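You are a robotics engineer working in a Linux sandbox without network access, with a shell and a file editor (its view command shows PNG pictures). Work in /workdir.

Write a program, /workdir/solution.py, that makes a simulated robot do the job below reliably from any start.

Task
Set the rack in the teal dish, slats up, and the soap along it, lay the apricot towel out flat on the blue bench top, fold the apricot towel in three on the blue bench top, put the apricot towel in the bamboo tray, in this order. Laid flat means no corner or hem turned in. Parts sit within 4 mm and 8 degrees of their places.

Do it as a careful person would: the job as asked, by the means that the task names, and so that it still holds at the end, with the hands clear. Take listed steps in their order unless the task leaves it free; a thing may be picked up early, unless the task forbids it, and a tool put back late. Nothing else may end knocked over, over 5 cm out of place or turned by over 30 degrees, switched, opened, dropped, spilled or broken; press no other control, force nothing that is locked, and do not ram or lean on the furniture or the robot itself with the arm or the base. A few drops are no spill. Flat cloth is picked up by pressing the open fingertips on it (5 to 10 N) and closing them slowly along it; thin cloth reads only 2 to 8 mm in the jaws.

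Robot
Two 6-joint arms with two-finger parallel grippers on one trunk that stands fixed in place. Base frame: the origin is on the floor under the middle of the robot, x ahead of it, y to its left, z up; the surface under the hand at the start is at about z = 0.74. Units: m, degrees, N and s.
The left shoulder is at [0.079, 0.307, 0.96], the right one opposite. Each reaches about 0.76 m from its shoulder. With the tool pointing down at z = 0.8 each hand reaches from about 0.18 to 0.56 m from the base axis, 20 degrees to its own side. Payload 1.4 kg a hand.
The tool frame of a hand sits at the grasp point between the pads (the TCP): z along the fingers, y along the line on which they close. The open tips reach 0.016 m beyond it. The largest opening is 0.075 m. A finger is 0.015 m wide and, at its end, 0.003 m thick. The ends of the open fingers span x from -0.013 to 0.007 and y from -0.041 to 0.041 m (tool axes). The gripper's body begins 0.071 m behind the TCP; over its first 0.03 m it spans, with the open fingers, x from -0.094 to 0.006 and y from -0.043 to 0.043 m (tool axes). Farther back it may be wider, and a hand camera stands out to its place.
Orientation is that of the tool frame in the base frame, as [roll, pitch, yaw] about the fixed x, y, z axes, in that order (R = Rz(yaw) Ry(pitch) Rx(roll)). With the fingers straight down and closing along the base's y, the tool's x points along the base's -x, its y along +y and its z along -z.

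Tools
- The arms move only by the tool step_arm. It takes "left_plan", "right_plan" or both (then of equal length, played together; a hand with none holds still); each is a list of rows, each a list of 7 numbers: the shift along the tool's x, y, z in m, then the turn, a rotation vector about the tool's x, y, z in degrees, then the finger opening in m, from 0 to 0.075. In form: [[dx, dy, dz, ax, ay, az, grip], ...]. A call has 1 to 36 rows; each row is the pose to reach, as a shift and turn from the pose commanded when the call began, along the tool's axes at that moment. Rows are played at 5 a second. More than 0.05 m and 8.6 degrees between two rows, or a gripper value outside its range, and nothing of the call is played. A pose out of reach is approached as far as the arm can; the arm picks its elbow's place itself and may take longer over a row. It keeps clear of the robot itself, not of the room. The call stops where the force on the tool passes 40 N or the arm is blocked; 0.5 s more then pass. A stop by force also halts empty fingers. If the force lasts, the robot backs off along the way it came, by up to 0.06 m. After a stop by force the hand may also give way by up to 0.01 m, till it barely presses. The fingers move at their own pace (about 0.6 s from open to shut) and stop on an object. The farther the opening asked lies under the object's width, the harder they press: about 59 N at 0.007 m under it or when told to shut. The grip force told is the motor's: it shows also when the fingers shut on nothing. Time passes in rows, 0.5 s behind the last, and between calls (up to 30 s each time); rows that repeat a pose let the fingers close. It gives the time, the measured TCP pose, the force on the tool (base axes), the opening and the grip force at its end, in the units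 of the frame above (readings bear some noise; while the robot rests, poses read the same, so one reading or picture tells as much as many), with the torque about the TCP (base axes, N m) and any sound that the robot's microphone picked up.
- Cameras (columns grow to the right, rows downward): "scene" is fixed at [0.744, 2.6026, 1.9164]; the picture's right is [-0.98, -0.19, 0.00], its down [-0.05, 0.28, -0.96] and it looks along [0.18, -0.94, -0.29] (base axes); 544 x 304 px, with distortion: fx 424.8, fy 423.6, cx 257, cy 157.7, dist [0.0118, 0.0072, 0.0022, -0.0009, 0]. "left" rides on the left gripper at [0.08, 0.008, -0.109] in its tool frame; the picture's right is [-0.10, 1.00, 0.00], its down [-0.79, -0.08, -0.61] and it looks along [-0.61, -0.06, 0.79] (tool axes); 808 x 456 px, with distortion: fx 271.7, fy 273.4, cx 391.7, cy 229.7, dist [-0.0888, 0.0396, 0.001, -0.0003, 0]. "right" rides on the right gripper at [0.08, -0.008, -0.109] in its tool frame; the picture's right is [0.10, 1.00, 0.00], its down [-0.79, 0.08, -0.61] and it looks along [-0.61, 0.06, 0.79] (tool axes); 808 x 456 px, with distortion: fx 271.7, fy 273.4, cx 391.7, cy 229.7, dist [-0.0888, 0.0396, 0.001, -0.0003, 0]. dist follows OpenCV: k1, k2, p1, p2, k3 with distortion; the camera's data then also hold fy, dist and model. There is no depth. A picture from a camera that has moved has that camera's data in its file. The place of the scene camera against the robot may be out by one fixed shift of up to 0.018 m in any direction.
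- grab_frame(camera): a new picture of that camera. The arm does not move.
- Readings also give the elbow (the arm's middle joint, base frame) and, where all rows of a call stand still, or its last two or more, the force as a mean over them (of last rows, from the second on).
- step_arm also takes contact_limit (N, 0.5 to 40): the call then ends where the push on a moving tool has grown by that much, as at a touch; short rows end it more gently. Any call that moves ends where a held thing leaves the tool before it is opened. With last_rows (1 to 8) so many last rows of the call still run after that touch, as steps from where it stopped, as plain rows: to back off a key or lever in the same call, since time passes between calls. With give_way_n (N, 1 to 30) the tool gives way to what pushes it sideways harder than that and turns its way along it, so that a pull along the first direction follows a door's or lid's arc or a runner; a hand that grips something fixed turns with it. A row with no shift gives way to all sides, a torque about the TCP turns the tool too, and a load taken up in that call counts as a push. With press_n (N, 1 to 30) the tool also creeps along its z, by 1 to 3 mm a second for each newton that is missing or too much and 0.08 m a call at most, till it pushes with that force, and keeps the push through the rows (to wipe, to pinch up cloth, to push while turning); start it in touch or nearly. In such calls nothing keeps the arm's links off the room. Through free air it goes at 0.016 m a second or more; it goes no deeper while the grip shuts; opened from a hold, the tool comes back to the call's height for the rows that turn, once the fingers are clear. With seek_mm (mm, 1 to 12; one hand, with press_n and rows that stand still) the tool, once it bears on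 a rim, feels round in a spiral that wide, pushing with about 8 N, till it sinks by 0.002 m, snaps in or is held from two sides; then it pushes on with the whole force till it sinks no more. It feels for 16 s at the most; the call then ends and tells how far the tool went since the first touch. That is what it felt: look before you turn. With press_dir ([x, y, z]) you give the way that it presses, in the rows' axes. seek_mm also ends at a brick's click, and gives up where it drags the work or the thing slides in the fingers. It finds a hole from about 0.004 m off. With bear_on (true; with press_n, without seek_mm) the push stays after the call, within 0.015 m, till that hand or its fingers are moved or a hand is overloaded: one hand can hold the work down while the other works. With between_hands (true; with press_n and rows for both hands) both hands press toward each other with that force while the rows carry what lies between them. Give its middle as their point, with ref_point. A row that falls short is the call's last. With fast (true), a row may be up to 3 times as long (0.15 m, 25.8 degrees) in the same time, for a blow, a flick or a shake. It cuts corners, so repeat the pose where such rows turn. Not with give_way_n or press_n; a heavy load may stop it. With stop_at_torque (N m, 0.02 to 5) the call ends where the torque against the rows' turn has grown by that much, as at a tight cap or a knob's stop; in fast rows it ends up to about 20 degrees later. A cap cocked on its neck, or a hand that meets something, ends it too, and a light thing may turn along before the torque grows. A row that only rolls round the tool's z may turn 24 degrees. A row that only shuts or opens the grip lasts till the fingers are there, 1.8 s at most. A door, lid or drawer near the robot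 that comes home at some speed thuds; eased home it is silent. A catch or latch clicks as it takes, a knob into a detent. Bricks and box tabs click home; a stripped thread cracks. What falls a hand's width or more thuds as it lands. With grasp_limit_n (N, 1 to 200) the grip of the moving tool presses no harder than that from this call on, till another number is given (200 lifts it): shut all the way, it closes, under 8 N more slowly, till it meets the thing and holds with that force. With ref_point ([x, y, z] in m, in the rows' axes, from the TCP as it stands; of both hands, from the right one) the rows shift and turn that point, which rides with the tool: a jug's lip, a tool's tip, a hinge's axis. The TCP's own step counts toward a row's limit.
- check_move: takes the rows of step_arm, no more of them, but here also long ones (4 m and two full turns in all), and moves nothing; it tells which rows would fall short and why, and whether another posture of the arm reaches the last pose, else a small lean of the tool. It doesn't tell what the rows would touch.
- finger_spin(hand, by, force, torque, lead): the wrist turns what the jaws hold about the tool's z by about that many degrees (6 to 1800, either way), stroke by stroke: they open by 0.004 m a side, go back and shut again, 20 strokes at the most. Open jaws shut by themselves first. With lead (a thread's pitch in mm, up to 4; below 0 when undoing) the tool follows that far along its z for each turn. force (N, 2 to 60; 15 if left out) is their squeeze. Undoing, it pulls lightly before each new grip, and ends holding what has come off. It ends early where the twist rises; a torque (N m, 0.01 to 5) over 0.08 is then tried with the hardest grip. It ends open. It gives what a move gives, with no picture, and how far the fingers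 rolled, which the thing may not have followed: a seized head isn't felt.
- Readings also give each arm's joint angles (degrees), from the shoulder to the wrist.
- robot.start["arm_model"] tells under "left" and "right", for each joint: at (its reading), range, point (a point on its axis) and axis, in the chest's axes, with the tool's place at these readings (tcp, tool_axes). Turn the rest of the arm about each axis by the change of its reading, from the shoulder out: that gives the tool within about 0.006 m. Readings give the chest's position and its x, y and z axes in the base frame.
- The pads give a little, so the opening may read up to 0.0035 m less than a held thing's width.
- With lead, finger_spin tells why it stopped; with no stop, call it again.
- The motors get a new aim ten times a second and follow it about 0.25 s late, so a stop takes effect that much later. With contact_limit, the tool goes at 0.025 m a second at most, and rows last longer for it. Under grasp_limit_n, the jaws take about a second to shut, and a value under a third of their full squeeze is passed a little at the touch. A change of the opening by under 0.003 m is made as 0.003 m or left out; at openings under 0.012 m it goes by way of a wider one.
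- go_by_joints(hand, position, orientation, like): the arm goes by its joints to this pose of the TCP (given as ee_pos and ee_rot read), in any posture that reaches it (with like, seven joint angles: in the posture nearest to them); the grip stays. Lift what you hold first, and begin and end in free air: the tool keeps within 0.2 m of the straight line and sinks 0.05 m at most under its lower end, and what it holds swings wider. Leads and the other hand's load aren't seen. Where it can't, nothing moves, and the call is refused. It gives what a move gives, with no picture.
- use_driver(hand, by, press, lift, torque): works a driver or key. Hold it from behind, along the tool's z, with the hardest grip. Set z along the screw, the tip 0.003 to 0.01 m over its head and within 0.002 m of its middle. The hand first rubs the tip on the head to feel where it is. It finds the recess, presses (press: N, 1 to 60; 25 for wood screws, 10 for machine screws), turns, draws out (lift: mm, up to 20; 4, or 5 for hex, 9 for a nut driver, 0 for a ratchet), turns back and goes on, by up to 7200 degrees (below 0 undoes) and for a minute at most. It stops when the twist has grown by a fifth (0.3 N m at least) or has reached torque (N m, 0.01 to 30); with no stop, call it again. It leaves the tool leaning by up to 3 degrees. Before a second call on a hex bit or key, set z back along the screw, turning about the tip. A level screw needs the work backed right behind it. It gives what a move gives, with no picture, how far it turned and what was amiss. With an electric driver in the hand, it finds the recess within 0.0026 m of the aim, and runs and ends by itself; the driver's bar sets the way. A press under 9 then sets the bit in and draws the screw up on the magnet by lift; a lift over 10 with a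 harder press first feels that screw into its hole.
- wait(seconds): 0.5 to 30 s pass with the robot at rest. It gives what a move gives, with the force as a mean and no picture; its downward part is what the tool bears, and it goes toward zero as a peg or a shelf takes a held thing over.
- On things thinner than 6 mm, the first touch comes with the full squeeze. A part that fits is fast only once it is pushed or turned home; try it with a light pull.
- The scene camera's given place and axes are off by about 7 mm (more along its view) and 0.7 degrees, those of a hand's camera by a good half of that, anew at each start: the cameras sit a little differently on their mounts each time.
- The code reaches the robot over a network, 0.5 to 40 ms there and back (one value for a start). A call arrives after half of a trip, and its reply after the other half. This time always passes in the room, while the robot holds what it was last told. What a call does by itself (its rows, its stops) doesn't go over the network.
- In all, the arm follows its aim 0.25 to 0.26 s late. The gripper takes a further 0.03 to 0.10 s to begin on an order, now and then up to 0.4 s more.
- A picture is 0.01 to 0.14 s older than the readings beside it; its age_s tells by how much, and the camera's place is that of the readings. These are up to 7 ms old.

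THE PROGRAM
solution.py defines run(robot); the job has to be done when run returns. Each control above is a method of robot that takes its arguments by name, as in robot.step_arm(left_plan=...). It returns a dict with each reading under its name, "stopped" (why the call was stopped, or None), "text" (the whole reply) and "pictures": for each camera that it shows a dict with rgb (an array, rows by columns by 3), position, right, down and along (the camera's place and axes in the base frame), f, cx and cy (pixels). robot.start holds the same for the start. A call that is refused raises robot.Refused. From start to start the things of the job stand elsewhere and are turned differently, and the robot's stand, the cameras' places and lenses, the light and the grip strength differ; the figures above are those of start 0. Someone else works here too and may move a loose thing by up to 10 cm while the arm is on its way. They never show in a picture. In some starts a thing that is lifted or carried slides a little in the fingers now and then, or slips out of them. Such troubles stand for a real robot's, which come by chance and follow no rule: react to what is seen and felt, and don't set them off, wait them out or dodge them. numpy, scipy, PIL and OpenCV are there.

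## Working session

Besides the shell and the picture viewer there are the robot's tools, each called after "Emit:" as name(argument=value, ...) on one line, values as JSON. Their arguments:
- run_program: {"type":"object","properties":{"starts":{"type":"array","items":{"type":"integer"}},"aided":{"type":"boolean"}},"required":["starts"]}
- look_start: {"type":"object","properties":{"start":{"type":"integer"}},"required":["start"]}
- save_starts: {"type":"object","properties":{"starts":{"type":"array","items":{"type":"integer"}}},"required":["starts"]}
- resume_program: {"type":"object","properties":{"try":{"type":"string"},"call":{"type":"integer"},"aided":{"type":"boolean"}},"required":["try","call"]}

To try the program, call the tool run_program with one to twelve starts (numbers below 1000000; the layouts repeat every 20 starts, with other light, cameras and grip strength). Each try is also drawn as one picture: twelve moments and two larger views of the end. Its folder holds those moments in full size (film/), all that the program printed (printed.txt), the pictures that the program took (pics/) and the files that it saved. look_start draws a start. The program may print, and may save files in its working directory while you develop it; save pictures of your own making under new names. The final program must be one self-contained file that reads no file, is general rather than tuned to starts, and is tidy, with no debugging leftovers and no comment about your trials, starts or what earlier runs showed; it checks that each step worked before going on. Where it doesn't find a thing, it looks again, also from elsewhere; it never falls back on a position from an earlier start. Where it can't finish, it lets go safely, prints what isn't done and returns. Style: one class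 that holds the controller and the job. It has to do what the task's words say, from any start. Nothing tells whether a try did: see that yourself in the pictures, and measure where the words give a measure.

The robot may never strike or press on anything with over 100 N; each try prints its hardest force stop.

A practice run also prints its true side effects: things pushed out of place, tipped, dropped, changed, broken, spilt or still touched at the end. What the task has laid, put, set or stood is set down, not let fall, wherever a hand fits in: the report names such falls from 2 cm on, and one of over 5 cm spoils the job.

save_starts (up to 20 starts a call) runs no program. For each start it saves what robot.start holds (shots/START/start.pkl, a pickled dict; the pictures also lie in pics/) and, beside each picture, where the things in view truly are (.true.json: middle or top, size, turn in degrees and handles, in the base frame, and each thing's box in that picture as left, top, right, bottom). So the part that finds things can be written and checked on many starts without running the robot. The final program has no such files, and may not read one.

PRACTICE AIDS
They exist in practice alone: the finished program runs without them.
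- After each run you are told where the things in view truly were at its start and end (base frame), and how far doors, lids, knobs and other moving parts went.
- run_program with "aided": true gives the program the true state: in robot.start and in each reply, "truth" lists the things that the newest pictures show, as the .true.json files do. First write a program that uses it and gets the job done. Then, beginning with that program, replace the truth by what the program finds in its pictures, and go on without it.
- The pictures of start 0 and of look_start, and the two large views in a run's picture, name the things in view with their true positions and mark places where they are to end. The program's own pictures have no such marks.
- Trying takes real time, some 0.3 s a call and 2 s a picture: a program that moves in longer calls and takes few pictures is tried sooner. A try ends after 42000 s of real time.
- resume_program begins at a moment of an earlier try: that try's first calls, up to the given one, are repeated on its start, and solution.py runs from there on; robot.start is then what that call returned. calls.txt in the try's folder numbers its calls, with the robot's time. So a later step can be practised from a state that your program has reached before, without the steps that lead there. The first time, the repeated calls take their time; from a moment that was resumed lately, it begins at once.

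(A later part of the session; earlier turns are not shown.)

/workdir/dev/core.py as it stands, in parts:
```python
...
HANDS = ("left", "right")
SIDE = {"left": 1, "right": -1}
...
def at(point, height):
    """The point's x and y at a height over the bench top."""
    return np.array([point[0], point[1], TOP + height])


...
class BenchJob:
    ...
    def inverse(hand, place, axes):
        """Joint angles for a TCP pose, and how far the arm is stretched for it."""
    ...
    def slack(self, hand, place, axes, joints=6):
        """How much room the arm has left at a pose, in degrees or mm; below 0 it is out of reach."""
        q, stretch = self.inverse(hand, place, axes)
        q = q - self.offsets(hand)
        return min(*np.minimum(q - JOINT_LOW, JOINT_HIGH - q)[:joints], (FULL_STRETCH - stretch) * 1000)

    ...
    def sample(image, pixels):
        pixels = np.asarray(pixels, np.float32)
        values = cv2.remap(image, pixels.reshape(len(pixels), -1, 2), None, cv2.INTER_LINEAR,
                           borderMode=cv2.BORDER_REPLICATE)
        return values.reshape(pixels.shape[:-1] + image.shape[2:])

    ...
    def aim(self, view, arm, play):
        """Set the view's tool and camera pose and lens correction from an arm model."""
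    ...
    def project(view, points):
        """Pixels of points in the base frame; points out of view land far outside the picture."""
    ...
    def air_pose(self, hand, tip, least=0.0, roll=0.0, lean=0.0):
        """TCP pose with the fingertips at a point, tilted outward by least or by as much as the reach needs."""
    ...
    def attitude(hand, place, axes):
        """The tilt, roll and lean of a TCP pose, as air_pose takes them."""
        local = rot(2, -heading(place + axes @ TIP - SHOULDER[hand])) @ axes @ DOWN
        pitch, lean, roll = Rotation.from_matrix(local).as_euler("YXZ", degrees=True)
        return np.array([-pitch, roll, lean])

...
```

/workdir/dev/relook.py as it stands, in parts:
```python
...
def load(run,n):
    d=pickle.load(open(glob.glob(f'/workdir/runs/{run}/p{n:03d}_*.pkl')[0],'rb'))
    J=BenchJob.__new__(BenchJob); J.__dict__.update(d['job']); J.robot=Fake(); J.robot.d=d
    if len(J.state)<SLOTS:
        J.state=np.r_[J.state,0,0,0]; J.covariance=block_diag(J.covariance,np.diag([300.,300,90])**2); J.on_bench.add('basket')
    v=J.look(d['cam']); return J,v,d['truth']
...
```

```bash
cd /workdir/dev; sed -n 1,168p part2_vision.py; cat relook.py
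```

```text
    # ------------------------------------------------------------------ pictures

    @staticmethod
    def picture_axes(picture):
        u, _, vt = np.linalg.svd(np.array([picture["right"], picture["down"], picture["along"]], float).T)
        return u @ vt

    @staticmethod
    def sample(image, pixels):
        pixels = np.asarray(pixels, np.float32)
        values = cv2.remap(image, pixels.reshape(len(pixels), -1, 2), None, cv2.INTER_LINEAR,
                           borderMode=cv2.BORDER_REPLICATE)
        return values.reshape(pixels.shape[:-1] + image.shape[2:])

    @staticmethod
    def rays(view, pixels):
        """Directions (x, y, 1) in the camera's frame, by the lens figures as told."""
        picture = view.picture
        if not len(pixels):
            return np.zeros((0, 3))
        matrix = np.array([[picture["f"], 0, picture["cx"]], [0, picture["fy"], picture["cy"]], [0, 0, 1.0]])
        flat = cv2.undistortPointsIter(np.asarray(pixels, float).reshape(-1, 1, 2), matrix,
                                       np.asarray(picture["dist"], float), None, None, (3, 25, 1e-6)).reshape(-1, 2)
        return np.c_[flat, np.ones(len(flat))]

    def aim(self, view, arm, play):
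        """Set the view's tool and camera pose and lens correction from an arm model."""
        shift, axes = self.mount[view.hand]
        view.tool = self.forward(view.hand, view.q + arm[:6] + play)
        view.place = view.tool[0] + view.tool[1] @ (shift + arm[6:9] / 1000)
        view.axes = view.tool[1] @ axes @ turn(arm[9:12])
        view.scale = np.array([1 + arm[12] / 100] * 2 + [1.0])
        view.shift = np.r_[arm[13:15] / view.picture["f"], 0.0]

    @staticmethod
    def project(view, points):
        """Pixels of points in the base frame; points out of view land far outside the picture."""
        picture = view.picture
        local = (np.atleast_2d(points) - view.place) @ view.axes
        depth = np.maximum(local[:, 2], 0.4 * np.hypot(local[:, 0], local[:, 1]) + 1e-6)
        x, y, _ = ((local / depth[:, None] - view.shift) / view.scale).T
        k1, k2, p1, p2, k3 = picture["dist"]
        r2 = x * x + y * y
        radial = 1 + r2 * (k1 + r2 * (k2 + r2 * k3))
        return np.c_[picture["f"] * (x * radial + 2 * p1 * x * y + p2 * (r2 + 2 * x * x)) + picture["cx"],
                     picture["fy"] * (y * radial + p1 * (r2 + 2 * y * y) + 2 * p2 * x * y) + picture["cy"]]

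    def cast(self, view, pixels, height=0.0):
        """Where pixels meet the level at a height over the bench top."""
        way = (self.rays(view, pixels) * view.scale + view.shift) @ view.axes.T
        return view.place + way * ((TOP + height - view.place[2]) / np.minimum(way[:, 2], -1e-3))[:, None]

    def over_bench(self, points, margin=0.0):
        place, axes = self.thing("bench")
        return (np.abs((np.atleast_2d(points) - place) @ axes)[:, :2] < np.array(SIZE["bench"][:2]) / 2 + margin).all(1)

    def sort_colours(self, view):
        """Take the picture's colours relative to the bench's, and mark what has which colour."""
        smooth = cv2.GaussianBlur(view.picture["rgb"].astype(np.float32), (0, 0), 0.8) + 6.0
        rows, columns = np.indices(smooth.shape[:2], dtype=np.float32)
        outward = ((columns - view.picture["cx"]) ** 2 + (rows - view.picture["cy"]) ** 2) / 400.0 ** 2
        grid = np.s_[4::8, 4::8]
        ground = self.cast(view, np.c_[columns[grid].ravel(), rows[grid].ravel()])
        if "bench" in self.found:
            inner = self.over_bench(ground, -0.03)
        else:
            inner = (np.abs(ground[:, 0] - 0.58) < 0.22) & (np.abs(ground[:, 1] - 0.1) < 0.4)
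        logs, far = np.log(smooth[grid].reshape(-1, 3)), outward[grid].ravel()
        tint = logs[:, [0, 2]] - logs[:, 1:2]
        colour = self.bench_colour.get(view.hand)
        level = np.log(150.0)
        if inner.sum() > 30:
            inner &= (logs[:, 1] > np.percentile(logs[inner, 1], 90) - 0.7)
            clipped = logs.max(1) > np.log(252.0)
            if colour is None:
                colour = np.array([np.median(tint[inner & ~clipped if (inner & ~clipped).sum() > 30 else inner], axis=0), [0.0, 0.0]])
            basis = np.c_[np.ones(len(far)), far]
            for spread in (0.1, 0.07, 0.06):
                near = inner & (np.abs(tint - basis @ colour) < spread).all(1)
                unclipped = near & ~clipped
                a = basis[unclipped]
                colour = colour + np.linalg.solve(a.T @ a + 30 * np.eye(2), a.T @ (tint[unclipped] - a @ colour))
            if near.sum() > 30:
                level = np.median(logs[near, 1])
                self.bench_colour[view.hand] = colour
        if colour is None:
            raise RuntimeError("the bench is not in view")
        tints = np.exp(colour[0] + outward[..., None] * colour[1]).astype(np.float32)
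        view.relative = smooth / (np.float32(np.exp(level)) * np.dstack([tints[..., 0], np.ones_like(rows), tints[..., 1]]))
        r, g, b = np.moveaxis(view.relative, 2, 0)
        red, blue = np.log(r / g), np.log(b / g)
        glare = (smooth[..., 2] > 252) & (smooth[..., 0] < smooth[..., 1] + 2) & (smooth[..., 1] > 215)
        view.dark = view.relative.max(2) < 0.45
        view.mask = {
            "bench": ((red < 0.09) & (red > -0.15) & (np.abs(blue) < 0.09) & (g > 0.35)) | glare,
            "dish": (red < -0.17) & (blue < -0.02) & (g > 0.16),
            "soap": (red > 0.11) & (blue > -0.045) & (red + 2.2 * blue > 0.09) & (r > 0.5) & ~glare,
            "basket": (red > 0.0) & (red < 0.19) & (blue < -0.17) & (blue < -0.06 - red) & (g > 0.3),
            "wood": (red > 0.2) & (blue < -0.22) & (red < 0.3 - 0.35 * blue) & (red > -0.42 * blue) & (g > 0.25),
            "towel": (red > 0.42) & (blue < -0.27) & (red > 0.3 - 0.35 * blue) & (blue < -0.42 * red) & (r > 0.2),
        }
        view.mask["wood or towel"] = (smooth[..., 0] > 256) & (blue < -0.2) & (red > 0.12)
        view.mask["basket"] &= ~view.mask["wood or towel"]
        view.mask["wood"] |= view.mask["wood or towel"]
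        coarse = self.over_bench(ground).reshape(rows[grid].shape).astype(np.uint8)
        view.mask["basket"] &= cv2.resize(coarse, rows.shape[::-1], interpolation=cv2.INTER_NEAREST) > 0
        view.mask["rack"] = view.mask["tray"] = view.mask["wood"]
        view.contrast = {"bench": g + b - r, "dish": g - r, "soap": r + b - 2 * g, "rack": r - b, "tray": r - b,
                         "basket": g - b, "towel": r - b}

    def outline(self, view, name, region, beside):
        """Rays through the region's outline, at the places where the mask beside lies outside it."""
        contours, _ = cv2.findContours(region, cv2.RETR_EXTERNAL, cv2.CHAIN_APPROX_NONE)
        if not contours:
            return np.zeros((0, 3))
        pixels = np.vstack(contours)[:, 0].astype(np.float32)
        if name != "bench":
            filled = cv2.fillConvexPoly(np.zeros_like(region), cv2.convexHull(pixels.astype(np.int32)), 1)
            if name == "rack":
                core = cv2.erode(filled, np.ones((5, 5), np.uint8))
                pixels = pixels[core[pixels[:, 1].astype(int), pixels[:, 0].astype(int)] == 0]
                region = filled
        pixels = pixels[(pixels > 4).all(1) & (pixels < np.array(region.shape[::-1]) - 5).all(1)]
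        pixels = pixels[::6 if name in ("bench", "tray", "basket") else max(2, len(pixels) // 130)]
        if len(pixels) < 4:
            return np.zeros((0, 3))
        soft = cv2.blur(region.astype(np.float32), (7, 7))
        normal = np.stack([self.sample(soft, pixels - d) - self.sample(soft, pixels + d) for d in 2 * np.eye(2)], 1)
        normal /= np.linalg.norm(normal, axis=1, keepdims=True) + 1e-9
        steps = np.arange(-4.0, 4.1, 0.5)
        profile = self.sample(view.contrast[name], pixels[:, None] + normal[:, None] * steps[:, None])
        fall = profile[:, :-2] - profile[:, 2:]
        fall = np.maximum(fall - 0.45 * fall.max(1, keepdims=True), 0) + 1e-9
        if name == "dish":
            fall *= np.cumsum(fall[:, ::-1], 1)[:, ::-1] < 0.8 * fall.sum(1, keepdims=True) + fall
        offset = (fall * steps[1:-1]).sum(1) / fall.sum(1)
        keep = (np.abs(offset) < 2.9) & (self.sample(beside.astype(np.float32), pixels + 5 * normal) > 0.5)
        return self.rays(view, (pixels + normal * offset[:, None])[keep])

    def fingertips(self, view):
        """Once for each hand: rays through both fingertips, with the points in the tool frame that they show."""
        opening, found, shifts = self.width(view.hand), [], []
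        if opening < 0.06 or view.hand in self.tips_known:
            return []
        for side in (-1, 1):
            point = np.array([0.006, side * (opening / 2 + 0.0017), TIP[2]])
            u, v = self.project(view, view.tool[0] + view.tool[1] @ point)[0].round().astype(int)
            window = np.s_[v - 28:v + 36, u - 30:u + 30]
            patch = cv2.resize(view.relative[window].max(2), None, fx=4, fy=4)
            behind, finger = np.percentile(patch, 75), np.percentile(patch, 4)
            _, labels = cv2.connectedComponents((patch < (behind + finger) / 2).astype(np.uint8))
            if behind < 2 * finger or not labels[-1].any():
                continue
            ys, xs = np.nonzero(labels == np.bincount(labels[-1][labels[-1] > 0]).argmax())
            top = ys.min()
            if not 8 < top < len(patch) - 45 or not 11 < np.ptp(xs[ys == top + 40]) / 4 < 17:
                continue
            pixel = [u - 30 + xs[ys == top + 8].mean() / 4 - 0.375, v - 28 + top / 4 - 0.5]
            if view.mask["bench"][int(pixel[1]) - 8:int(pixel[1]) - 4, int(pixel[0]) - 5:int(pixel[0]) + 6].all():
                found.append((self.rays(view, [pixel])[0], point))
                shifts.append(np.subtract(pixel, (u, v)))
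        if len(found) < 2 or np.linalg.norm(shifts[0] - shifts[1]) > 10:
            return []
        self.tips_known.add(view.hand)
        return found

    # ------------------------------------------------------------------ fitting outlines

import pickle,glob,sys
sys.path.insert(0,'/workdir/dev')
from core import *
import overlay
np.set_printoptions(precision=1,suppress=True,linewidth=200)
class Fake:
    def grab_frame(s,camera): return {'pictures':{camera:s.d['pic']}}
def load(run,n):
    d=pickle.load(open(glob.glob(f'/workdir/runs/{run}/p{n:03d}_*.pkl')[0],'rb'))
    J=BenchJob.__new__(BenchJob); J.__dict__.update(d['job']); J.robot=Fake(); J.robot.d=d
    if len(J.state)<SLOTS:
        J.state=np.r_[J.state,0,0,0]; J.covariance=block_diag(J.covariance,np.diag([300.,300,90])**2); J.on_bench.add('basket')
    v=J.look(d['cam']); return J,v,d['truth']
def zoom(J,v,centre,items,half=110,K=4):
    u,w=J.project(v,centre)[0]; M=np.array([[K,0,-K*(u-half)+(K-1)/2],[0,K,-K*(w-half)+(K-1)/2]])
    im=cv2.warpAffine(v.picture['rgb'],M,(2*half*K,2*half*K),flags=cv2.INTER_CUBIC)
    P=lambda pts:J.project(v,pts)@M[:,:2].T+M[:,2]
    for name,pose,rays in items:
        if pose is not None:
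            h=cv2.convexHull((P(SHAPE[name]@pose[1].T+pose[0])*16).astype(np.int32)); cv2.polylines(im,[h],True,(255,255,0),1,cv2.LINE_AA,4)
        if rays is not None and len(rays):
            for p in P(v.place+(rays*v.scale+v.shift)@v.axes.T): cv2.circle(im,tuple(np.clip(p,-999,3000).round().astype(int).tolist()),2,(255,0,0),-1)
    return im[::-1,::-1]
```

```bash
cd /workdir/dev; cat > /tmp/s5.py <<'E'
from relook import *
np.set_printoptions(precision=3)
V={}
for h,n in (('left',191),('right',192)):
    J,v,T=load('026_start147',n); V[h]=v
    m=v.dark.astype(np.uint8); c,l=cv2.connectedComponents(m); v.f=cv2.dilate((l==l[-1,400]).astype(np.uint8),np.ones((9,9),np.uint8))
    cs=cv2.findContours(v.f,cv2.RETR_EXTERNAL,cv2.CHAIN_APPROX_NONE)[0]; cv2.drawContours(v.f,cs,-1,1,-1)
P=np.array([[at((x,y),0) for y in np.arange(.45,-.35,-.004)] for x in np.arange(.95,.35,-.004)])
ims=[]
for site in ((.44,.03),(.53,.1)):
  for tipx,tipy,hgt,tilt,roll in ((-.09,.16,.3,22,0),(.15,.2,.2,40,98),(.08,.2,.22,30,98),(.1,.16,.24,30,75),(.02,.16,.24,15,60)):
    im=np.zeros((*P.shape[:2],3),np.uint8); o=[]
    for k,h in enumerate(HANDS):
        v=V[h]; tip=at((site[0]+.13+tipx,site[1]+tipy*SIDE[h]),hgt); p,R=J.air_pose(h,tip,tilt,-roll*SIDE[h])
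        v.q=J.inverse(h,p,R)[0]; J.aim(v,np.zeros(15),np.zeros(6)); px=J.project(v,P.reshape(-1,3)).reshape(*P.shape[:2],2)
        ins=((px>2)&(px<[805,453])).all(2)&(J.sample(v.f.astype(np.float32),px)<.5)
        d=v.place-P; el=np.degrees(np.arcsin(d[...,2]/np.linalg.norm(d,axis=2))); im[...,k+1]=ins*(60+el*2)
        c=v.place-at((site[0]+.26,site[1]+.225*SIDE[h]),0); o.append('tilt %d slack %d cam-corner %s'%(J.attitude(h,p,R)[0],J.slack(h,p,R),c))
    print(site,tipx,roll,o)
    cv2.rectangle(im,(int((.45-site[1]-.225)/.004),int((.95-site[0]-.26)/.004)),(int((.45-site[1]+.225)/.004),int((.95-site[0])/.004)),(255,255,255))
    ims.append(cv2.copyMakeBorder(cv2.resize(im,None,fx=1.4,fy=1.4),2,2,2,2,cv2.BORDER_CONSTANT,value=(255,0,0)))
cv2.imwrite('/tmp/z.png',np.vstack([np.hstack(ims[:5]),np.hstack(ims[5:])]))
E
PYTHONPATH=$PYTHONPATH:. python3 /tmp/s5.py
```

```text
(0.44, 0.03) -0.09 0 ['tilt 22 slack 11 cam-corner [-0.336 -0.025  0.386]', 'tilt 24 slack 7 cam-corner [-0.335  0.011  0.38 ]']
(0.44, 0.03) 0.15 98 ['tilt 40 slack 7 cam-corner [-0.037  0.061  0.309]', 'tilt 42 slack 7 cam-corner [-0.034 -0.069  0.305]']
(0.44, 0.03) 0.08 98 ['tilt 29 slack 18 cam-corner [-0.085  0.059  0.339]', 'tilt 30 slack 9 cam-corner [-0.078 -0.064  0.338]']
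(0.44, 0.03) 0.1 75 ['tilt 38 slack 8 cam-corner [-0.102  0.03   0.33 ]', 'tilt 41 slack 9 cam-corner [-0.098 -0.039  0.324]']
(0.44, 0.03) 0.02 60 ['tilt 25 slack 8 cam-corner [-0.177  0.025  0.339]', 'tilt 28 slack 7 cam-corner [-0.173 -0.035  0.333]']
(0.53, 0.1) -0.09 0 ['tilt 32 slack 8 cam-corner [-0.355 -0.045  0.362]', 'tilt 41 slack 7 cam-corner [-0.348 -0.003  0.339]']
(0.53, 0.1) 0.15 98 ['tilt 64 slack 7 cam-corner [-0.084  0.054  0.272]', 'tilt 79 slack 7 cam-corner [-0.075 -0.085  0.241]']
(0.53, 0.1) 0.08 98 ['tilt 45 slack 7 cam-corner [-0.126  0.054  0.322]', 'tilt 53 slack 7 cam-corner [-0.112 -0.078  0.31 ]']
(0.53, 0.1) 0.1 75 ['tilt 56 slack 7 cam-corner [-0.137  0.022  0.299]', 'tilt 67 slack 8 cam-corner [-0.118 -0.052  0.273]']
(0.53, 0.1) 0.02 60 ['tilt 41 slack 7 cam-corner [-0.212  0.017  0.313]', 'tilt 50 slack 8 cam-corner [-0.193 -0.049  0.293]']
```

View /tmp/z.png

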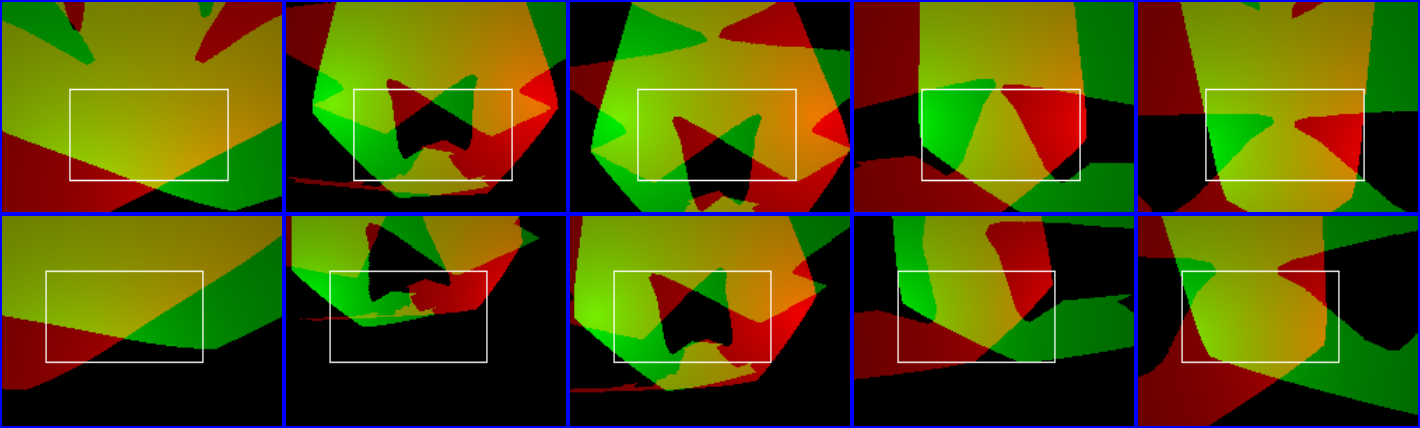

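```bash
cd /workdir/dev; wc -l part*.py; cat part0_head.py part1_motion.py
```

```text
  145 part0_head.py
  174 part1_motion.py
  376 part2_vision.py
  231 part3_parts.py
  218 part4_cloth.py
  114 part5_clothsight.py
  275 part6_spread.py
  130 part7_fold.py
   18 part8_job.py
    3 part9_tail.py
 1684 total
"""Soap dish and guest towel job for a robot with two soft arms and hand cameras.

The arms' readings are some degrees and millimetres off, so every picture is also used to
refine a model of each arm and its camera against the bench's edges and the things on it.
All poses in the job are true poses in the base frame; the model turns them into readings.
"""
from types import SimpleNamespace

import cv2
import numpy as np
from scipy.linalg import block_diag
from scipy.spatial.transform import Rotation

HANDS = ("left", "right")
SIDE = {"left": 1, "right": -1}
OTHER = {"left": "right", "right": "left"}

# The robot (m, degrees).
SHOULDER = {hand: np.array([0.06, 0.3 * SIDE[hand], 0.96]) for hand in HANDS}
UPPER_ARM, FOREARM, WRIST_DROP, SHOULDER_OUT = 0.264, (0.245, 0.06), 0.074, 0.02
WRIST_TO_TCP = np.array([-0.044, 0.0, -0.1663])
JOINT_LOW = np.array([-148.0, -88.0, 2.0, -88.0, 2.0, -118.0])
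JOINT_HIGH = np.array([173.0, 118.0, 175.0, 88.0, 178.0, 118.0])
FRICTION = np.array([0.26, 0.72, 0.35, 0.2, 0.42, 0.31])  # how far each joint trails its aim
FULL_STRETCH = 0.512
DOWN = np.diag([-1.0, 1.0, -1.0])
TIP = np.array([-0.002, 0.0, 0.016])  # middle of the fingertips in the tool frame
CAMERA_BODY = np.array([0.087, 0.0, -0.118])
OPEN = 0.075

# The things: length, width, height (m).
TOP = 0.74
SIZE = {"bench": (0.69, 1.186, 0.036), "dish": (0.104, 0.064, 0.016), "rack": (0.09, 0.05, 0.022),
        "soap": (0.07, 0.044, 0.024), "tray": (0.329, 0.209, 0.02), "basket": (0.2, 0.2, 0.035)}
TOWEL = (0.45, 0.26)
CELL = 0.002  # the grain of charts of the bench
STANDING = {"dish": 0.052, "tray": 0.02, "basket": 0.036}  # heights of what the towel has to keep off
HANG = {hand: np.array([0.52, 0.03 * SIDE[hand]]) for hand in HANDS}  # where each hand lets the towel hang
HANG_HEIGHT = 0.635
SIDEWAYS = {hand: -98.0 * SIDE[hand] for hand in HANDS}  # the roll at which cloth leaves the jaws toward the other hand
GRASP_HEIGHT, CARRY_HEIGHT = 0.0135, 0.042  # fingertips over a part's underside; a carried part over the bench
SEAT = {"rack": 0.004, "soap": 0.026}  # height of each part's underside when it is in its place

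# What is estimated: for each arm six joint offsets (degrees), the camera's shift (mm) and turn
# (degrees) on its mount, its lens scale (%) and centre (px); for each thing x, y (mm) and turn.
SLOT = {"left": slice(0, 15), "right": slice(15, 30), "bench": slice(30, 33), "dish": slice(33, 36),
        "tray": slice(36, 39), "rack": slice(39, 42), "soap": slice(42, 45), "basket": slice(45, 48)}
SLOTS = 48
ARM_SPREAD = [0.9, 0.9, 0.9, 2.4, 1.5, 1.3, 2.8, 2.8, 2.8, 0.3, 0.3, 0.3, 1.2, 2.0, 2.0]
EDGE_NOISE = {"bench": 8.0, "tray": 8.0, "basket": 12.0, "dish": 3.5, "rack": 3.5, "soap": 3.5}  # px
JOINT_PLAY = np.array([0.2, 0.2, 0.2, 0.45, 0.5, 0.45])


def rot(axis, degrees):
    """Rotation matrix about the base's x (0), y (1) or z (2)."""
    c, s = np.cos(np.radians(degrees)), np.sin(np.radians(degrees))
    i, j = (axis + 1) % 3, (axis + 2) % 3
    m = np.eye(3)
    m[i, i], m[i, j], m[j, i], m[j, j] = c, -s, s, c
    return m


def turn(vector):
    """Rotation matrix of a rotation vector in degrees."""
    return cv2.Rodrigues(np.radians(np.asarray(vector, float)))[0]


def turn_of(matrix):
    """Rotation vector in degrees of a rotation matrix."""
    return Rotation.from_matrix(matrix).as_rotvec(degrees=True)


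def unit(v):
    return np.asarray(v, float) / (np.linalg.norm(v) + 1e-12)


def heading(v):
    return float(np.degrees(np.arctan2(v[1], v[0])))


def wrap(degrees, period=360.0):
    return (degrees + period / 2) % period - period / 2


def at(point, height):
    """The point's x and y at a height over the bench top."""
    return np.array([point[0], point[1], TOP + height])


def facing(yaw, tilt=0.0, toward=None):
    """Tool orientation: camera looking along yaw, fingers leaning by tilt toward a heading."""
    toward = yaw if toward is None else toward
    return rot(2, toward) @ rot(1, -tilt) @ rot(2, yaw - toward) @ DOWN


def rounded(length, width, radius, z):
    """Points round a rectangle with rounded corners."""
    a = np.radians(np.arange(4)[:, None] * 90 + np.arange(0, 91, 30))
    x = np.array([[1], [-1], [-1], [1]]) * (length / 2 - radius) + radius * np.cos(a)
    y = np.array([[1], [1], [-1], [-1]]) * (width / 2 - radius) + radius * np.sin(a)
    return np.c_[x.ravel(), y.ravel(), np.full(x.size, z)]


def block(length, width, low, high):
    return np.array([[i * length / 2, j * width / 2, z] for i in (-1, 1) for j in (-1, 1) for z in (low, high)])


# Points that span each thing's outline, from the middle of its underside (the bench: of its top).
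SHAPE = {
    "bench": block(*SIZE["bench"][:2], -SIZE["bench"][2], 0.0),
    "dish": np.vstack([rounded(0.1041, 0.0641, 0.01, 0.014), rounded(0.1019, 0.0606, 0.0085, 0.0034)]),
    "rack": np.vstack([block(0.0892, 0.0496, 0.017, 0.022), block(0.077, 0.042, 0.0, 0.017)]),
    "soap": np.vstack([rounded(0.0696 - 2 * k, 0.0438 - 2 * k, 0.0074 - k, z) for k, dz in
                       ((0.0, 0.007), (0.001, 0.0035), (0.0035, 0.001), (0.0065, 0.0)) for z in (dz, 0.024 - dz)]),
    "basket": np.vstack([rounded(0.2, 0.2, 0.016, z) for z in (0.0, 0.035)]),
    "tray": np.vstack([rounded(0.329, 0.209, 0.012, 0.02), rounded(0.321, 0.201, 0.012, 0.0)]),
}


class BenchJob:
    """The controller, the vision and the job."""
    ROUNDS, END, ROLL = 24, (0.012, 9, 0.06, 0.004), (-35, 0, 70)
    FOLD = (((0.0, 0.47),), ((0.0, 0.43), (0.14, 0.3)), ((0.007, 0.16),), ((0.115, 0.05),))

    def __init__(self, robot):
        self.robot = robot
        self.reading = dict(robot.start)
        self.grip = {hand: OPEN for hand in HANDS}
        self.mount = {}
        for hand in HANDS:
            picture = robot.start["pictures"][hand]
            place, axes = self.read_pose(hand)
            self.mount[hand] = (axes.T @ (picture["position"] - place), axes.T @ self.picture_axes(picture))
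        self.state = np.zeros(SLOTS)
        self.covariance = np.diag(np.r_[ARM_SPREAD, ARM_SPREAD, [100.0, 100.0, 0.1], [300.0, 300.0, 90.0] * 5] ** 2)
        self.play = {hand: np.zeros(6) for hand in HANDS}
        self.lead = {hand: np.zeros(6) for hand in HANDS}
        self.bench_colour = {}
        self.found, self.tips_known = set(), set()
        self.on_bench = {"dish", "tray", "basket", "rack", "soap"}
        self.rack_offset = np.zeros(3)
        self.hold = dict.fromkeys(HANDS)  # the towel "anywhere", or a corner that was taken "hanging" or lying "flat"
        self.grip_turn = dict.fromkeys(HANDS, 0.0)
        self.done = []

    # ------------------------------------------------------------------ kinematics

    @staticmethod
    def forward(hand, q):
        """TCP pose at six joint angles."""
        axes = rot(2, -SIDE[hand] * q[0])
        place = SHOULDER[hand] + axes[:, 0] * SHOULDER_OUT
        for angle, link in ((q[1], (0, 0, UPPER_ARM)), (q[2] - 90, (FOREARM[0], 0, FOREARM[1])),
                            (q[3] - 90, (0, 0, -WRIST_DROP))):
            axes = axes @ rot(1, angle)
            place = place + axes @ link
        axes = axes @ rot(0, SIDE[hand] * (q[4] - 90)) @ rot(2, SIDE[hand] * q[5])
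        return place + axes @ WRIST_TO_TCP, axes @ DOWN

    @staticmethod
    def inverse(hand, place, axes):
        """Joint angles for a TCP pose, and how far the arm is stretched for it."""
        wrist = place - axes @ DOWN @ WRIST_TO_TCP - SHOULDER[hand]
        swing = heading(wrist)
        local = rot(2, -swing) @ axes @ DOWN
        pitch = np.arctan2(local[0, 2], local[2, 2])
        out = np.hypot(*wrist[:2]) - SHOULDER_OUT + WRIST_DROP * np.sin(pitch)
        up = wrist[2] + WRIST_DROP * np.cos(pitch)
        stretch, forearm = np.hypot(out, up), np.hypot(*FOREARM)
        bend = np.arccos(np.clip((stretch ** 2 - UPPER_ARM ** 2 - forearm ** 2) / (2 * UPPER_ARM * forearm), -1, 1))
        q2 = np.arctan2(out, up) - np.arctan2(forearm * np.sin(bend), UPPER_ARM + forearm * np.cos(bend))
        q3 = bend + np.arctan2(FOREARM[1], FOREARM[0])
        q5 = np.pi / 2 - SIDE[hand] * np.arcsin(np.clip(local[1, 2], -1, 1))
        q6 = SIDE[hand] * np.arctan2(local[1, 0], local[1, 1])
        return np.r_[-SIDE[hand] * swing, np.degrees([q2, q3, pitch - q2 - q3 + np.pi, q5, q6])], stretch

    def slack(self, hand, place, axes, joints=6):
        """How much room the arm has left at a pose, in degrees or mm; below 0 it is out of reach."""
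        q, stretch = self.inverse(hand, place, axes)
        q = q - self.offsets(hand)
        return min(*np.minimum(q - JOINT_LOW, JOINT_HIGH - q)[:joints], (FULL_STRETCH - stretch) * 1000)

    def offsets(self, hand):
        return self.state[SLOT[hand]][:6] + self.play[hand]

    def read_pose(self, hand):
        axes = Rotation.from_euler("xyz", self.reading[hand + "_ee_rot"], degrees=True).as_matrix()
        return np.array(self.reading[hand + "_ee_pos"], float), axes

    def joints(self, hand):
        return self.inverse(hand, *self.read_pose(hand))[0]

    def pose(self, hand):
        """Where the TCP truly is."""
        return self.forward(hand, self.joints(hand) + self.offsets(hand))

    def tip(self, hand):
        place, axes = self.pose(hand)
        return place + axes @ TIP

    def width(self, hand):
        return self.reading[hand + "_gripper_width"]

    # ------------------------------------------------------------------ motion

    def step(self, **arguments):
        reply = self.robot.step_arm(**arguments)
        self.reading.update(reply)
        return reply["stopped"]

    def between(self, hand, start, end, count):
        """Poses from start to end: in a straight line where the arm can follow that, else by its joints."""
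        parts = np.arange(1, count + 1) / count
        line = [start[0] + (end[0] - start[0]) * t for t in parts]
        change = turn_of(end[1] @ start[1].T)
        q0, q1 = self.inverse(hand, *start)[0], self.inverse(hand, *end)[0]
        by_joints = [self.forward(hand, q0 + (q1 - q0) * t) for t in parts]
        least = min(0.0, self.slack(hand, *start), self.slack(hand, *end)) - 1.0
        for way in ([(p, turn(change * t) @ start[1]) for p, t in zip(line, parts)],
                    [(p, pose[1]) for p, pose in zip(line, by_joints)]):
            if all(self.slack(hand, *pose) >= least for pose in way):
                return way
        return by_joints

    def follow(self, ways, pace=0.04, hold=0, **options):
        """Move hands together through equally many (place, axes, opening) each; None keeps a value."""
        last = {hand: self.pose(hand) for hand in ways}
        rows = {hand: [] for hand in ways}
        for goals in zip(*ways.values()):
            ends = {hand: (last[hand][0] if g[0] is None else np.asarray(g[0], float),
                           last[hand][1] if g[1] is None else g[1]) for hand, g in zip(ways, goals)}
            count = 1
            while True:
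                legs = {hand: [last[hand]] + self.between(hand, last[hand], ends[hand], count) for hand in ways}
                excess = max(self.stride(a, b, pace, 7.5) for leg in legs.values() for a, b in zip(leg, leg[1:]))
                if excess <= 1.0 or count > 100:
                    break
                count = max(count + 1, int(np.ceil(count * excess)))
            for hand, goal in zip(ways, goals):
                opening = self.grip[hand] if goal[2] is None else goal[2]
                rows[hand] += [(*pose, opening) for pose in legs[hand][1:]]
                self.grip[hand] = opening
            last = ends
        return self.play_rows({hand: rows[hand] + rows[hand][-1:] * hold for hand in ways}, **options)

    @staticmethod
    def stride(a, b, length, angle):
        """The step between two poses, as a share of the greatest one allowed."""
        return max(np.linalg.norm(b[0] - a[0]) / length, np.linalg.norm(turn_of(b[1] @ a[1].T)) / angle)

    def play_rows(self, rows, **options):
        """Send rows of true poses, with each joint's aim ahead of the joint by what its friction holds back."""
        aims, limits = {}, np.array([0.0495, 8.5]) * (3 if options.get("fast") else 1)
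        for hand in rows:
            before, lead = self.joints(hand), self.lead[hand]
            aims[hand] = [(before + lead, rows[hand][0][2])]
            for place, axes, opening in rows[hand]:
                q = self.inverse(hand, place, axes)[0] - self.offsets(hand)
                lead = np.clip(lead + 12 * (q - before), -FRICTION, FRICTION)
                aims[hand].append((q + lead, opening))
                before = q
        i = 1
        while i < len(next(iter(aims.values()))):
            if all(self.stride(self.forward(hand, aim[i - 1][0]), self.forward(hand, aim[i][0]), *limits) <= 1
                   for hand, aim in aims.items()):
                i += 1
            else:
                for aim in aims.values():
                    aim.insert(i, ((aim[i - 1][0] + aim[i][0]) / 2, aim[i][1]))
        for first in range(0, i - 1, 36):
            plans = {}
            for hand, aim in aims.items():
                p0, r0 = self.forward(hand, aim[first][0])
                poses = [(*self.forward(hand, q), opening) for q, opening in aim[first + 1:first + 37]]
                plans[hand + "_plan"] = [[float(v) for v in (*(r0.T @ (p - p0)), *turn_of(r0.T @ r), opening)]
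                                         for p, r, opening in poses]
            stopped = self.step(**plans, **options)
            if any(np.linalg.norm(self.forward(hand, aim[:first + 37][-1][0])[0] - self.read_pose(hand)[0]) > 0.04
                   for hand, aim in aims.items()):
                stopped = stopped or "fell short"
            for hand, aim in aims.items():
                lead = aim[:first + 37][-1][0] - self.joints(hand)
                self.lead[hand] = np.zeros(6) if stopped else np.clip(lead, -FRICTION, FRICTION)
            if stopped:
                return stopped
        return None

    def move(self, hand, place=None, axes=None, opening=None, **options):
        return self.follow({hand: [(place, axes, opening)]}, **options)

    def settle(self, hand, place, axes, within=0.001, tries=4):
        """Work a hand up to a pose against the joints' friction; its height may be off by twice as much."""
        for attempt in range(tries + 1):
            now = self.pose(hand)
            if np.linalg.norm((now[0] - place) * [1, 1, 0.5]) < within and self.stride(now, (now[0], axes), 1, 1.2) < 1:
                return True
            if attempt < tries:
                self.move(hand, place, axes, pace=0.012)
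        return False

    def set_grip(self, hands, opening, rows=2, **options):
        for hand in hands:
            self.grip[hand] = opening
        return self.step(**{hand + "_plan": [[0.0] * 6 + [float(opening)]] * rows for hand in hands}, **options)

    def rise(self, hands, height):
        """Lift hands straight up until their tips are at least that high over the bench."""
        ways = {}
        for hand in hands:
            lack = TOP + height - self.tip(hand)[2]
            if lack > 0.005:
                ways[hand] = [(self.pose(hand)[0] + [0, 0, lack], None, None)]
        if ways:
            self.follow(ways)

    @staticmethod
    def rest_pose(hand):
        return np.array([0.27, 0.4 * SIDE[hand], 0.98]), facing(0.0)
```

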